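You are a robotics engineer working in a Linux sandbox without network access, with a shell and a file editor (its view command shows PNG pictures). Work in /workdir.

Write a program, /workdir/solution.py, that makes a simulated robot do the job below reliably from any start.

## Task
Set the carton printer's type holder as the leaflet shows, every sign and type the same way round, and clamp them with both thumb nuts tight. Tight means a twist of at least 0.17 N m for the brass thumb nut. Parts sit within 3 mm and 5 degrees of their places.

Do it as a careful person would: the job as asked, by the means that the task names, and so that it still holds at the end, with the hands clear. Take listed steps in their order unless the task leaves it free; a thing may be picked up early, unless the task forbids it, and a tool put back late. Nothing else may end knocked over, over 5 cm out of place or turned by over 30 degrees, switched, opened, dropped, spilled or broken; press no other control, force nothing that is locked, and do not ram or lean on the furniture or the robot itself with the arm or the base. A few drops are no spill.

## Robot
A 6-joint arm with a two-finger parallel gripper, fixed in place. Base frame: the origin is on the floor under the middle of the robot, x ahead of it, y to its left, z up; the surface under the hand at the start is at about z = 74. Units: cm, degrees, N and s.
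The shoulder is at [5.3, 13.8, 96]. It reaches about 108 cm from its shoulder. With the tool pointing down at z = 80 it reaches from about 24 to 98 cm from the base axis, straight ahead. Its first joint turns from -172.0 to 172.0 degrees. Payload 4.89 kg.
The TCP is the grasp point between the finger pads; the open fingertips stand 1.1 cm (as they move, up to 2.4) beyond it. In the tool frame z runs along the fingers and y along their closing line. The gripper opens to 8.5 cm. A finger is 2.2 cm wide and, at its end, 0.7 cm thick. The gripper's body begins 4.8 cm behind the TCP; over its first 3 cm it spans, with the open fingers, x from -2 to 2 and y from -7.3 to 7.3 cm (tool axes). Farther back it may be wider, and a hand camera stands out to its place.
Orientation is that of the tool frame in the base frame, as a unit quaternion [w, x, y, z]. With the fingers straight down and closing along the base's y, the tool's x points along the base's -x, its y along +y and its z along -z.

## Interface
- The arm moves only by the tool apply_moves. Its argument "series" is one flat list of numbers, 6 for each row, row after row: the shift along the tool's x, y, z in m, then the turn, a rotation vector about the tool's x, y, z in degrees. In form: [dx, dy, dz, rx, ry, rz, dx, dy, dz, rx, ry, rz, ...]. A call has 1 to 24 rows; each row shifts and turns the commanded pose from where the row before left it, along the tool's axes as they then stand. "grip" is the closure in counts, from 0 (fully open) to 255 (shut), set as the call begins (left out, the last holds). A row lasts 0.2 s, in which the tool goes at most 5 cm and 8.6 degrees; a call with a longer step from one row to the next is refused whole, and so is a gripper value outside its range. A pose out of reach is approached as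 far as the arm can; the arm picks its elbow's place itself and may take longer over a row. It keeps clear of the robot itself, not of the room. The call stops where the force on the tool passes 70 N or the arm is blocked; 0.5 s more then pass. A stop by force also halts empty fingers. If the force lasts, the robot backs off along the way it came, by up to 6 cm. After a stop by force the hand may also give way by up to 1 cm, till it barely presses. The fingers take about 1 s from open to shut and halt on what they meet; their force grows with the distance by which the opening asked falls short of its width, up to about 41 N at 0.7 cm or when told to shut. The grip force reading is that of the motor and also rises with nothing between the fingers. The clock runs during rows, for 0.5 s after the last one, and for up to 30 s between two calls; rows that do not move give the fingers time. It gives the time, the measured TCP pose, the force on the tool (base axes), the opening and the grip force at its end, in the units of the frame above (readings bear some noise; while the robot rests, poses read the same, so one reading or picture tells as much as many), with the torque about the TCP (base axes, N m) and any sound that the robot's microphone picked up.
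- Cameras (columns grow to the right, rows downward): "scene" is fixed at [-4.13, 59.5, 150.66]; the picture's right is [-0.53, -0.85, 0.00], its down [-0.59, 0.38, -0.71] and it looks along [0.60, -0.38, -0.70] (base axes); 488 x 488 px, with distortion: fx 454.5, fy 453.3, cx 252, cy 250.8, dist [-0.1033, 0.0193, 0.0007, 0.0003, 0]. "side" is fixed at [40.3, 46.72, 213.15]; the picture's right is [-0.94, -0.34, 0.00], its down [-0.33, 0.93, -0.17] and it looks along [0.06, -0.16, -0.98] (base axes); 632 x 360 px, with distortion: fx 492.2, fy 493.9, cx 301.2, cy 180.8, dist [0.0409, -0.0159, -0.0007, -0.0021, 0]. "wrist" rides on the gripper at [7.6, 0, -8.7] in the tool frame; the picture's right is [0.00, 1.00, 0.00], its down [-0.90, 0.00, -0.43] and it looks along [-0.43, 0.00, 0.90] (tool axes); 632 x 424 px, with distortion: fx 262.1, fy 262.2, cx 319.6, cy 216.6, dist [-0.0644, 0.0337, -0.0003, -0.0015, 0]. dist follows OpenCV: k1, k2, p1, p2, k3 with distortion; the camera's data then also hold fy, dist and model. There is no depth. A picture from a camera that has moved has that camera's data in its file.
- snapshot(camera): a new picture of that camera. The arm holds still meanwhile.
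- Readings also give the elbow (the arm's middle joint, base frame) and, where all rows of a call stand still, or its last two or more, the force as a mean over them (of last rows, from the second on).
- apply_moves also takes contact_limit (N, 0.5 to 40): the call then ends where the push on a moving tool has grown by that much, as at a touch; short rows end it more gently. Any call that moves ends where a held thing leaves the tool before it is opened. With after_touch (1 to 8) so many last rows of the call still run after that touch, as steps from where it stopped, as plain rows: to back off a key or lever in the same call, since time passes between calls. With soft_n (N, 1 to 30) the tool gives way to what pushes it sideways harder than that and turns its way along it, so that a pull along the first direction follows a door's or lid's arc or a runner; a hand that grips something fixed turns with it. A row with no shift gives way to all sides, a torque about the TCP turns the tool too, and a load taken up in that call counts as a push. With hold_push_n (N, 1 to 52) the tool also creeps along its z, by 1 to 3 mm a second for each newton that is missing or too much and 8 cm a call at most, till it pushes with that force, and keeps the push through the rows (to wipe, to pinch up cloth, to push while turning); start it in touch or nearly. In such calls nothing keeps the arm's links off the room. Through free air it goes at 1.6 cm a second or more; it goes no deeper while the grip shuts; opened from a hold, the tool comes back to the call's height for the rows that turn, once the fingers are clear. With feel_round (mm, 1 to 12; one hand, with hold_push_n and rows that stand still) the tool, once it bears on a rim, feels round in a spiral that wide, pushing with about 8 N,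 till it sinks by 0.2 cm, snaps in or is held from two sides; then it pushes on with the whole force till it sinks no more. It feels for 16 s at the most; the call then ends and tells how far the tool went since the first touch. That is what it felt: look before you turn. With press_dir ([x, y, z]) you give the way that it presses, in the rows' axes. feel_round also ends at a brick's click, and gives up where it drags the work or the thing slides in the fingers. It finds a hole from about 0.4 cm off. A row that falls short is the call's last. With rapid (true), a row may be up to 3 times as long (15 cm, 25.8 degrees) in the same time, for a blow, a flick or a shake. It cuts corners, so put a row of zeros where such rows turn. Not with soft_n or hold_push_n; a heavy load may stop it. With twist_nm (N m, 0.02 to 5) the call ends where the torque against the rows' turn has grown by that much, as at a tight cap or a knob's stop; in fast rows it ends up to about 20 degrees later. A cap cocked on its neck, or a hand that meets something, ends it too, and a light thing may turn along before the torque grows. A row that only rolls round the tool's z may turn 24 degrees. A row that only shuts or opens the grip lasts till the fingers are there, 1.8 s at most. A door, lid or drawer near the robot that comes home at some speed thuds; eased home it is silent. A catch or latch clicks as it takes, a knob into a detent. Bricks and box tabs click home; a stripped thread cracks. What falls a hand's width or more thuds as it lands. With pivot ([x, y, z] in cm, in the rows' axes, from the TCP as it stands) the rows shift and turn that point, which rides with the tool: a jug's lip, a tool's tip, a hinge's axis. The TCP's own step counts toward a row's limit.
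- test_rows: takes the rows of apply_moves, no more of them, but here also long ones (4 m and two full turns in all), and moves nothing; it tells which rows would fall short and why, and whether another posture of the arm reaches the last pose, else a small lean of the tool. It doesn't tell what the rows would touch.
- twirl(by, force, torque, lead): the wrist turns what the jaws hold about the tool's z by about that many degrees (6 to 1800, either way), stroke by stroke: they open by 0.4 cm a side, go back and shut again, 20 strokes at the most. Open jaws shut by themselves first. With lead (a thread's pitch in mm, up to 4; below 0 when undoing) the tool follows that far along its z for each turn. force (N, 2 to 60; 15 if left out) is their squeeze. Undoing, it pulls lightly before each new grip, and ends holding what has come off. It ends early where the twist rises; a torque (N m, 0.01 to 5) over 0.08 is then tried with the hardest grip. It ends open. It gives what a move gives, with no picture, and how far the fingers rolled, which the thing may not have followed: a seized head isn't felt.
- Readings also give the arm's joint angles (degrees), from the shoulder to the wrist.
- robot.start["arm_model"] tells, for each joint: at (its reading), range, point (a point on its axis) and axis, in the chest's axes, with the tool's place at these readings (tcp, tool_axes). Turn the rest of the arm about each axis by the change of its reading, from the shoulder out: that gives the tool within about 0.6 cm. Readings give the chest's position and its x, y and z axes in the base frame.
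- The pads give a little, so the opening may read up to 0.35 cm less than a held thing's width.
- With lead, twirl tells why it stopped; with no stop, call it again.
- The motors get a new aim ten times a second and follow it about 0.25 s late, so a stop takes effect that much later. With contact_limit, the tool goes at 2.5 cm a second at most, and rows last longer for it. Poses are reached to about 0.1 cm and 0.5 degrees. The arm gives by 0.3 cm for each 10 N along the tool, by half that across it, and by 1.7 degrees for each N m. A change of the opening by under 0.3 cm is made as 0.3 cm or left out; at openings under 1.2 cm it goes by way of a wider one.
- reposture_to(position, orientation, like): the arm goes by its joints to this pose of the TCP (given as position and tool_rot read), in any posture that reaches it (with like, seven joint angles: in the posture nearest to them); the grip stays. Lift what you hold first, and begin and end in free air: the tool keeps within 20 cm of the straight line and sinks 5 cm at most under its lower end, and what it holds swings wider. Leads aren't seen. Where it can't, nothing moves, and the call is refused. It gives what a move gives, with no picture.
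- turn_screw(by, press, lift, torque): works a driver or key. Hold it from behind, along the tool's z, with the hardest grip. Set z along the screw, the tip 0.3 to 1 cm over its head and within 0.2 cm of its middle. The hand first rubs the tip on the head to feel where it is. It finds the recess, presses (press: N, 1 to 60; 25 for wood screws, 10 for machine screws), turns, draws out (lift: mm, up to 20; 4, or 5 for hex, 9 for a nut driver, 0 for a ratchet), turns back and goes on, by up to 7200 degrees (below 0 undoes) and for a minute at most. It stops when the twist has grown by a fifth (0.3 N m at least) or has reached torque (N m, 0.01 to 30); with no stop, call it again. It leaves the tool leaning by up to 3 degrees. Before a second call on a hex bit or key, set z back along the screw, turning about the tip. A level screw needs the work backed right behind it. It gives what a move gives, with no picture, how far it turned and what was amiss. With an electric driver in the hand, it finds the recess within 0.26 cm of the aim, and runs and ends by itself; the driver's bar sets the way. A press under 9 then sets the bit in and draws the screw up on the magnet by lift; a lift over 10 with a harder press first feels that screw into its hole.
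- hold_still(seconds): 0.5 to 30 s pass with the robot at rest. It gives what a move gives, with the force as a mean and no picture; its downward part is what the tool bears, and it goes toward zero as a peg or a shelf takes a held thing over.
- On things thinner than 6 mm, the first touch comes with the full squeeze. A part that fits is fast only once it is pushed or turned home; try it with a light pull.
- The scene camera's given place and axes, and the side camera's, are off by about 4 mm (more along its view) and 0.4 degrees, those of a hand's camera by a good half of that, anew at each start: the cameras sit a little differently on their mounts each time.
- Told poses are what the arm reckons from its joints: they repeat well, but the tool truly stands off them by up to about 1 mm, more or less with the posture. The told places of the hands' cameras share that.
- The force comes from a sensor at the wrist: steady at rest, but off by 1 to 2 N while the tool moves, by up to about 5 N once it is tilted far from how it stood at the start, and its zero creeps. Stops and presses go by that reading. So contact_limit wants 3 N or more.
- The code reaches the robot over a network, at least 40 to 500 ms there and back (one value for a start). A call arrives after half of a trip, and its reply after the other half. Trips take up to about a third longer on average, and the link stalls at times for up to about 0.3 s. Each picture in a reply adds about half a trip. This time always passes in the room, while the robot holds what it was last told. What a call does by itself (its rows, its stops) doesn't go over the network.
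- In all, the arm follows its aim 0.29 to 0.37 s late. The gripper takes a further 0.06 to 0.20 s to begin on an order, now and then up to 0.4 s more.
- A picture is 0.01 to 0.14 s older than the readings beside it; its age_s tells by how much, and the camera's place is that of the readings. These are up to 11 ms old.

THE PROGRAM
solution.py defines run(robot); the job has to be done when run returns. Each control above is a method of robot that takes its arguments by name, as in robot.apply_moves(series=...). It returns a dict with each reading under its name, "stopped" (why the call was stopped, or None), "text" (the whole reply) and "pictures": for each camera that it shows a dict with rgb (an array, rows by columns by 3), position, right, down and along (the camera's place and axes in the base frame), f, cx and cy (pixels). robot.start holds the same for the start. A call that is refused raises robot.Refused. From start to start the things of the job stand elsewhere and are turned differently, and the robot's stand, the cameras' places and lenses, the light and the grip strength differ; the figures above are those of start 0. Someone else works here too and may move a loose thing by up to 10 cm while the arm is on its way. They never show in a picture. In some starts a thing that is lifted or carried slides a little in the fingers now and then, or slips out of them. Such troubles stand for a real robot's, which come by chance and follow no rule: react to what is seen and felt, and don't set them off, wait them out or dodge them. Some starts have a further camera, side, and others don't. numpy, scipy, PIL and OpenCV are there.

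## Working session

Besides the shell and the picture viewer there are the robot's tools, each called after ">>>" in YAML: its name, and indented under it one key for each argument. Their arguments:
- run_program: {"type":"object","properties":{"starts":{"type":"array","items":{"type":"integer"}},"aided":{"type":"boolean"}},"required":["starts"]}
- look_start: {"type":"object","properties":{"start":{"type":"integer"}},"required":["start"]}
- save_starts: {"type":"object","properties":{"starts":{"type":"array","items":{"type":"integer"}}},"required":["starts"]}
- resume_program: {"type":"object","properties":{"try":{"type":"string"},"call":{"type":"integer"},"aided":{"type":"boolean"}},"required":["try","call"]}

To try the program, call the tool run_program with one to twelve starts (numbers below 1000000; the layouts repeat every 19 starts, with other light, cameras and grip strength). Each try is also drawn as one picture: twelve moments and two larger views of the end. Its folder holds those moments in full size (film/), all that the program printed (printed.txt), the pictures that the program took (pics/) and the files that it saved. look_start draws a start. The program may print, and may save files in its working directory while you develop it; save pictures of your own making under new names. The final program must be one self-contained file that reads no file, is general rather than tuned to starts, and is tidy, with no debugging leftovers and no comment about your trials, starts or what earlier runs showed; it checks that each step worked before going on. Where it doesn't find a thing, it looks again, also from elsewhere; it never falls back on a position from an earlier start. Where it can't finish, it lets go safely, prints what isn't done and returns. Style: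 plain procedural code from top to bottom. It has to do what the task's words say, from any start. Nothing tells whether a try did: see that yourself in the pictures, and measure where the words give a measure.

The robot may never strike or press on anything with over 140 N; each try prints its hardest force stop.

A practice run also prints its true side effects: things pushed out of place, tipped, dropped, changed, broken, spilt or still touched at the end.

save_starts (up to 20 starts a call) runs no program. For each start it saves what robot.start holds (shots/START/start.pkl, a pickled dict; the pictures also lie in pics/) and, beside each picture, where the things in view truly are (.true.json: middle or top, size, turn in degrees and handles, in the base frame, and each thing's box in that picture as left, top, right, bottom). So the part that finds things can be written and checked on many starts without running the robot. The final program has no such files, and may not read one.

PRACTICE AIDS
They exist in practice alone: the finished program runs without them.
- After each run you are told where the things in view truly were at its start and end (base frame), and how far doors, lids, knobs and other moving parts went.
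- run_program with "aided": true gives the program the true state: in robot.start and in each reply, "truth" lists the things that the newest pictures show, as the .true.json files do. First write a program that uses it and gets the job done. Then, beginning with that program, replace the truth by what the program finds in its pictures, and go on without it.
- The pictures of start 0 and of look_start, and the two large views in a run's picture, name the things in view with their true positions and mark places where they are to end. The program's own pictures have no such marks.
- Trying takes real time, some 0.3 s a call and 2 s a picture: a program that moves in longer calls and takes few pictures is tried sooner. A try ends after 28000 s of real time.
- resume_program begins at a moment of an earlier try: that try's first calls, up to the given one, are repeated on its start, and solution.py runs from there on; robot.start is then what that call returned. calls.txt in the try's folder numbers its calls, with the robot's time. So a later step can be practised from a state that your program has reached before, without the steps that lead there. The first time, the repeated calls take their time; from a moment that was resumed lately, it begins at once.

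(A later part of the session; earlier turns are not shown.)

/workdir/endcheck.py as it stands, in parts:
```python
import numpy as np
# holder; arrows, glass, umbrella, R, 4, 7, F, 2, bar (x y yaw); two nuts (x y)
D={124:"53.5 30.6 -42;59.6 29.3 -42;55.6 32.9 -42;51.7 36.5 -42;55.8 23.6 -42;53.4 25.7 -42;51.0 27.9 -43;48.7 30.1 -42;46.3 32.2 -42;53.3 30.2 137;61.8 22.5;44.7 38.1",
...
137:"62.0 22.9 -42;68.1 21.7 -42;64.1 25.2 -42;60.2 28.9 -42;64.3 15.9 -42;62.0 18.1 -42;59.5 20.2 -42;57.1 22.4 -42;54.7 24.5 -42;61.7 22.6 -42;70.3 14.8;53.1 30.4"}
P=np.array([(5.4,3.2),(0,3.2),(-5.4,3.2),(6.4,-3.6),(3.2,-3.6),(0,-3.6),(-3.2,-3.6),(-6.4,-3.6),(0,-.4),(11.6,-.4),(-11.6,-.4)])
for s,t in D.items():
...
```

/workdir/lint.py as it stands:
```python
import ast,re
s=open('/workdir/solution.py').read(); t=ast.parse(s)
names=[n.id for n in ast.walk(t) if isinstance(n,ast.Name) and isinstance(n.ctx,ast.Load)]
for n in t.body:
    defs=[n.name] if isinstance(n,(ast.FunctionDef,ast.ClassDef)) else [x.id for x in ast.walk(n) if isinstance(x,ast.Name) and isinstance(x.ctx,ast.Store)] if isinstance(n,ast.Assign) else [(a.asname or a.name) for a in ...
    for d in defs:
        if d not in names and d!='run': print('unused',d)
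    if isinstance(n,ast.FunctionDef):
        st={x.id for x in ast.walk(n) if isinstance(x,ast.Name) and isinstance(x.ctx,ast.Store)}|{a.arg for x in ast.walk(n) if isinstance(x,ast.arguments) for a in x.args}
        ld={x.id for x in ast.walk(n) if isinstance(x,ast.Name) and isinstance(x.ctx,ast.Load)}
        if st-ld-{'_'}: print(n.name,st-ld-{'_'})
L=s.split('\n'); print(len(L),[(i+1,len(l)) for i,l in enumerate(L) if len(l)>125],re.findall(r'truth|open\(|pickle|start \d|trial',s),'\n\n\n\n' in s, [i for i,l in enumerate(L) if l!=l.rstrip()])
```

>>> run_program:
  starts: [138,139,140,141,142]

```text
start 138: the program ran to its end; ended at 924 s after 297 calls; force stops 0; side effects: none; picture: runs/037_start138/film.png
truly, at the start (base frame, cm): type holder middle [66.2, 22.8, 76.0], turned -53.0 degrees; arrows block middle [46.3, 35.1, 75.5], turned -73.0 degrees; glass block middle [41.1, 27.0, 75.5], turned 16.0 degrees; umbrella block middle [50.3, 46.7, 75.5], turned 180.0 degrees; letter ar type middle [85.8, 6.2, 75.5], turned 102.0 degrees; figure four type middle [77.8, -7.1, 75.5], turned 24.0 degrees; figure seven type middle [73.7, -1.2, 75.5], turned 55.0 degrees; letter ef type middle [54.7, -1.2, 75.5], turned 35.0 degrees; figure two type middle [75.9, -16.3, 75.5], turned 63.0 degrees; clamp bar middle [59.1, 12.7, 74.9], turned -43.0 degrees; brass thumb nut middle [46.2, 12.9, 74.7], turned -17.0 degrees; brass thumb nut middle [32.5, 23.4, 74.7], turned -113.0 degrees; letter tee type middle [70.0, -7.8, 75.5], turned -45.0 degrees
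truly, at the end (base frame, cm): type holder middle [66.1, 22.8, 76.0], turned -53.0 degrees; arrows block middle [71.9, 20.4, 76.6], turned -53.0 degrees; glass block middle [68.7, 24.7, 76.6], turned -53.0 degrees; umbrella block middle [65.4, 29.0, 76.6], turned -53.0 degrees; letter ar type middle [67.2, 15.5, 76.6], turned -53.0 degrees; figure four type middle [65.3, 18.0, 76.6], turned -53.0 degrees; figure seven type middle [63.3, 20.5, 76.6], turned -53.0 degrees; letter ef type middle [61.4, 23.1, 76.6], turned -53.0 degrees; figure two type middle [59.4, 25.8, 76.6], turned -53.0 degrees; clamp bar middle [65.9, 22.5, 76.9], turned -53.0 degrees; brass thumb nut middle [58.8, 31.8, 77.4], turned 134.0 degrees; brass thumb nut middle [72.8, 13.3, 77.4], turned -142.0 degrees; leaflet middle [81.6, 42.2, 87.3], turned -45.0 degrees; letter tee type middle [70.0, -7.8, 75.5], turned -45.0 degrees
one nut withstands 0.36 N m
other nut withstands 0.38 N m
The holder is set and clamped.

start 139: the program ran to its end; ended at 977 s after 305 calls; force stops 0; side effects: none; picture: runs/037_start139/film.png
truly, at the start (base frame, cm): type holder middle [57.6, 36.3, 76.0], turned -45.0 degrees; arrows block middle [36.7, 44.0, 75.5], turned 52.0 degrees; glass block middle [45.4, 51.0, 75.5], turned 29.0 degrees; umbrella block middle [36.7, 64.5, 75.5], turned -176.0 degrees; letter ar type middle [80.8, 13.1, 75.5], turned 120.0 degrees; figure four type middle [76.8, 3.8, 75.5], turned 83.0 degrees; figure seven type middle [71.4, 21.6, 75.5], turned 8.0 degrees; letter ef type middle [19.8, 54.4, 75.5], turned -167.0 degrees; figure two type middle [55.5, 16.5, 75.5], turned -63.0 degrees; clamp bar middle [32.1, 36.9, 74.9], turned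 -43.0 degrees; brass thumb nut middle [33.3, 54.8, 74.7], turned -155.0 degrees; brass thumb nut middle [48.1, 27.7, 74.7], turned -145.0 degrees; letter tee type middle [59.4, 9.9, 75.5], turned -45.0 degrees
truly, at the end (base frame, cm): type holder middle [57.5, 36.3, 76.0], turned -45.0 degrees; arrows block middle [63.6, 34.8, 76.6], turned -45.0 degrees; glass block middle [59.8, 38.6, 76.6], turned -45.0 degrees; umbrella block middle [56.0, 42.5, 76.6], turned -45.0 degrees; letter ar type middle [59.5, 29.3, 76.6], turned -45.0 degrees; figure four type middle [57.3, 31.5, 76.6], turned -45.0 degrees; figure seven type middle [55.0, 33.9, 76.6], turned -45.0 degrees; letter ef type middle [52.8, 36.1, 76.6], turned -45.0 degrees; figure two type middle [50.5, 38.2, 76.6], turned -45.0 degrees; clamp bar middle [57.3, 36.1, 76.9], turned -45.0 degrees; brass thumb nut middle [65.5, 27.8, 77.4], turned 165.0 degrees; brass thumb nut middle [49.1, 44.3, 77.4], turned 171.0 degrees; leaflet middle [66.1, 54.9, 87.3], turned -48.0 degrees; letter tee type middle [59.4, 9.9, 75.5], turned -45.0 degrees
one nut withstands 0.33 N m
other nut withstands 0.44 N m
The holder is set and clamped.

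start 140: the program ran to its end; ended at 1205 s after 400 calls; force stops 0; side effects: none; picture: runs/037_start140/film.png
truly, at the start (base frame, cm): type holder middle [63.8, 40.3, 76.0], turned -46.0 degrees; arrows block middle [40.2, 63.0, 75.5], turned 66.0 degrees; glass block middle [44.2, 51.1, 75.5], turned 158.0 degrees; umbrella block middle [56.7, 66.4, 75.5], turned 61.0 degrees; letter ar type middle [81.0, 24.0, 75.5], turned -63.0 degrees; figure four type middle [83.4, 8.7, 75.5], turned -7.0 degrees; figure seven type middle [79.5, 31.6, 75.5], turned -32.0 degrees; letter ef type middle [45.6, 42.8, 75.5], turned 123.0 degrees; figure two type middle [97.7, 17.5, 75.5], turned -138.0 degrees; clamp bar middle [59.1, 30.7, 74.9], turned -46.0 degrees; brass thumb nut middle [59.2, 16.8, 74.7], turned 23.0 degrees; brass thumb nut middle [53.4, 24.7, 74.7], turned -172.0 degrees; letter tee type middle [70.0, 13.4, 75.5], turned -45.0 degrees
truly, at the end (base frame, cm): type holder middle [63.8, 40.3, 76.0], turned -46.0 degrees; arrows block middle [69.9, 38.7, 76.6], turned -46.0 degrees; glass block middle [66.2, 42.5, 76.6], turned -46.0 degrees; umbrella block middle [62.3, 46.4, 76.6], turned -46.0 degrees; letter ar type middle [65.8, 33.2, 76.6], turned -46.0 degrees; figure four type middle [63.5, 35.5, 76.6], turned -46.0 degrees; figure seven type middle [61.2, 37.8, 76.6], turned -45.0 degrees; letter ef type middle [58.9, 40.1, 76.6], turned -46.0 degrees; figure two type middle [56.8, 42.4, 76.6], turned -46.0 degrees; clamp bar middle [63.5, 40.0, 76.9], turned -46.0 degrees; brass thumb nut middle [71.6, 31.7, 77.4], turned -15.0 degrees; brass thumb nut middle [55.4, 48.3, 77.4], turned -32.0 degrees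; leaflet middle [86.8, 57.9, 87.3], turned -56.0 degrees; letter tee type middle [70.0, 13.4, 75.5], turned -45.0 degrees
arrows slipped out of the fingers
2 lay awkwardly and is taken afresh from a free place
2 slipped out of the fingers
one nut withstands 0.25 N m
other nut withstands 0.26 N m
The holder is set and clamped.

start 141: the program ran to its end; ended at 1041 s after 334 calls; force stops 0; side effects: none; picture: runs/037_start141/film.png
truly, at the start (base frame, cm): type holder middle [65.9, 36.4, 76.0], turned -44.0 degrees; arrows block middle [44.2, 54.3, 75.5], turned 167.0 degrees; glass block middle [55.8, 52.1, 75.5], turned -48.0 degrees; umbrella block middle [38.1, 31.6, 75.5], turned 26.0 degrees; letter ar type middle [76.1, 16.2, 75.5], turned -80.0 degrees; figure four type middle [92.2, 31.5, 75.5], turned -40.0 degrees; figure seven type middle [80.0, 24.5, 75.5], turned 14.0 degrees; letter ef type middle [50.5, 20.1, 75.5], turned -105.0 degrees; figure two type middle [43.5, 25.0, 75.5], turned 153.0 degrees; clamp bar middle [52.3, 31.6, 74.9], turned -52.0 degrees; brass thumb nut middle [29.9, 40.1, 74.7], turned -114.0 degrees; brass thumb nut middle [68.3, 16.9, 74.7], turned -22.0 degrees
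truly, at the end (base frame, cm): type holder middle [65.9, 36.4, 76.0], turned -44.0 degrees; arrows block middle [72.0, 35.0, 76.6], turned -44.0 degrees; glass block middle [68.1, 38.7, 76.6], turned -44.0 degrees; umbrella block middle [64.2, 42.5, 76.6], turned -44.0 degrees; letter ar type middle [68.0, 29.3, 76.6], turned -44.0 degrees; figure four type middle [65.7, 31.6, 76.6], turned -44.0 degrees; figure seven type middle [63.4, 33.8, 76.6], turned -44.0 degrees; letter ef type middle [61.1, 36.0, 76.6], turned -44.0 degrees; figure two type middle [58.8, 38.3, 76.6], turned -44.0 degrees; clamp bar middle [65.6, 36.1, 76.9], turned -44.0 degrees; brass thumb nut middle [74.0, 28.1, 77.4], turned 29.0 degrees; brass thumb nut middle [57.2, 44.1, 77.4], turned -61.0 degrees; leaflet middle [75.9, 57.9, 87.3], turned -50.0 degrees; letter tee type middle [66.5, 9.9, 75.5], turned -45.0 degrees
4 lay awkwardly and is taken afresh from a free place
one nut withstands 0.33 N m
other nut withstands 0.34 N m
The holder is set and clamped.

start 142: the program ran to its end; ended at 1055 s after 345 calls; force stops 0; side effects: none; picture: runs/037_start142/film.png
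truly, at the start (base frame, cm): type holder middle [60.4, 38.8, 76.0], turned -47.0 degrees; arrows block middle [24.8, 55.6, 75.5], turned -82.0 degrees; glass block middle [25.5, 37.8, 75.5], turned -153.0 degrees; umbrella block middle [45.5, 64.7, 75.5], turned 84.0 degrees; letter ar type middle [67.4, 20.2, 75.5], turned -65.0 degrees; figure four type middle [87.5, 19.0, 75.5], turned 11.0 degrees; figure seven type middle [78.2, 6.5, 75.5], turned 160.0 degrees; letter ef type middle [36.4, 27.7, 75.5], turned 158.0 degrees; figure two type middle [79.0, 27.1, 75.5], turned -45.0 degrees; clamp bar middle [41.6, 34.0, 74.9], turned -41.0 degrees; brass thumb nut middle [50.1, 57.6, 74.7], turned -7.0 degrees; brass thumb nut middle [41.7, 22.0, 74.7], turned -124.0 degrees; letter tee type middle [59.4, 9.9, 75.5], turned -45.0 degrees
truly, at the end (base frame, cm): type holder middle [60.4, 38.8, 76.0], turned -47.0 degrees; arrows block middle [66.4, 37.0, 76.6], turned -47.0 degrees; glass block middle [62.8, 41.0, 76.6], turned -47.0 degrees; umbrella block middle [59.0, 45.0, 76.6], turned -47.0 degrees; letter ar type middle [62.1, 31.6, 76.6], turned -47.0 degrees; figure four type middle [60.0, 34.0, 76.6], turned -47.0 degrees; figure seven type middle [57.7, 36.4, 76.6], turned -47.0 degrees; letter ef type middle [55.6, 38.7, 76.6], turned -47.0 degrees; figure two type middle [53.3, 41.0, 76.6], turned -47.0 degrees; clamp bar middle [60.1, 38.6, 76.9], turned -47.0 degrees; brass thumb nut middle [52.2, 47.0, 77.4], turned 127.0 degrees; brass thumb nut middle [68.0, 30.0, 77.4], turned -165.0 degrees; leaflet middle [75.5, 55.4, 87.3], turned -42.0 degrees; letter tee type middle [59.4, 9.9, 75.5], turned -45.0 degrees
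one nut withstands 0.28 N m
other nut withstands 0.30 N m
The holder is set and clamped.
```

```bash
cd /workdir && python - <<'E'
s=open('endcheck.py').read()
new='''D={138:"66.1 22.8 -53;71.9 20.4 -53;68.7 24.7 -53;65.4 29.0 -53;67.2 15.5 -53;65.3 18.0 -53;63.3 20.5 -53;61.4 23.1 -53;59.4 25.8 -53;65.9 22.5 -53;72.8 13.3;58.8 31.8",
139:"57.5 36.3 -45;63.6 34.8 -45;59.8 38.6 -45;56.0 42.5 -45;59.5 29.3 -45;57.3 31.5 -45;55.0 33.9 -45;52.8 36.1 -45;50.5 38.2 -45;57.3 36.1 -45;65.5 27.8;49.1 44.3",
140:"63.8 40.3 -46;69.9 38.7 -46;66.2 42.5 -46;62.3 46.4 -46;65.8 33.2 -46;63.5 35.5 -46;61.2 37.8 -45;58.9 40.1 -46;56.8 42.4 -46;63.5 40.0 -46;71.6 31.7;55.4 48.3",
141:"65.9 36.4 -44;72.0 35.0 -44;68.1 38.7 -44;64.2 42.5 -44;68.0 29.3 -44;65.7 31.6 -44;63.4 33.8 -44;61.1 36.0 -44;58.8 38.3 -44;65.6 36.1 -44;74.0 28.1;57.2 44.1",
142:"60.4 38.8 -47;66.4 37.0 -47;62.8 41.0 -47;59.0 45.0 -47;62.1 31.6 -47;60.0 34.0 -47;57.7 36.4 -47;55.6 38.7 -47;53.3 41.0 -47;60.1 38.6 -47;68.0 30.0;52.2 47.0"}
'''
exec('import numpy as np\n'+new+s[s.index('P=np.array'):])
E
cmp solution.py runs/037_start142/solution.py && cmp solution.py runs/035_start124/solution.py && echo "same file" && python lint.py; grep -c slipped runs/03[567]_*/printed.txt | grep -v ':0'; cat runs/03[567]_*/printed.txt | grep -v withstands | sed -E 's/^(one nut|other nut|[A-Za-z0-9]+) (slipped|lay|has|is not)/X \2/; s/close on .* as/close on X as/' | sort | uniq -c; grep -ho "withstands [0-9.]*" runs/03[567]_*/printed.txt | sort | sed -n '1p;$p'
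```

```text
138 worst offset 0.17 cm worst turn 0.0
139 worst offset 0.15 cm worst turn 0.0
140 worst offset 0.14 cm worst turn 1.0
141 worst offset 0.10 cm worst turn 0.0
142 worst offset 0.11 cm worst turn 0.0
same file
1615 [] [] False []
runs/035_start124/printed.txt:2
runs/035_start128/printed.txt:2
runs/035_start129/printed.txt:1
runs/035_start130/printed.txt:2
runs/036_start132/printed.txt:3
runs/036_start134/printed.txt:1
runs/036_start136/printed.txt:1
runs/037_start140/printed.txt:2
     19 The holder is set and clamped.
      2 X has not gone home in its pocket
      2 X is not where it was
      6 X lay awkwardly and is taken afresh from a free place
     14 X slipped out of the fingers
      1 the arm was stopped on its way: the pose is out of reach
      3 the fingers did not close on X as they should
withstands 0.20
withstands 0.44
```

View /workdir/runs/037_start140/film.png

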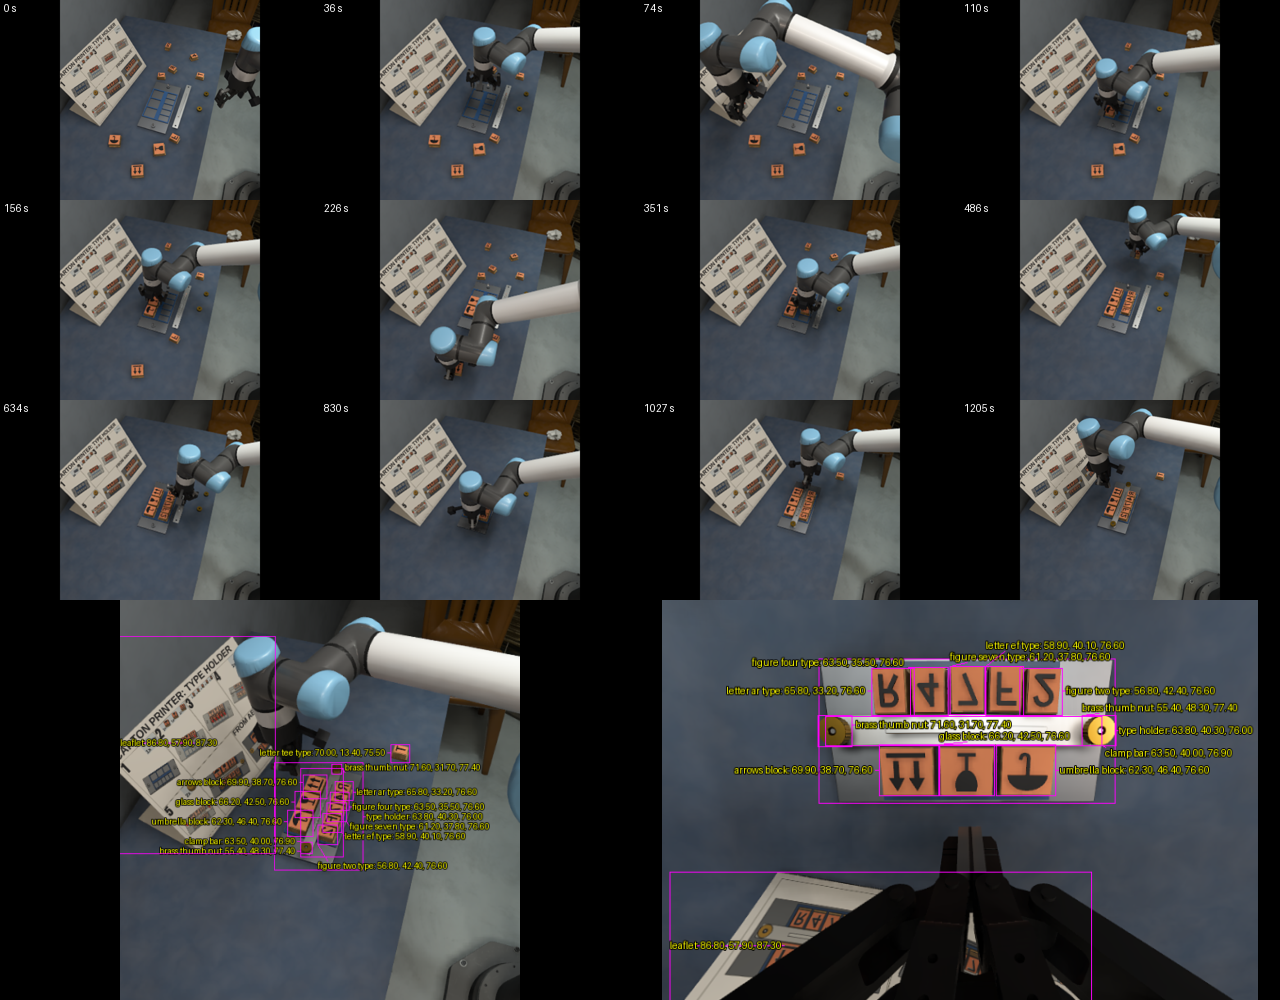

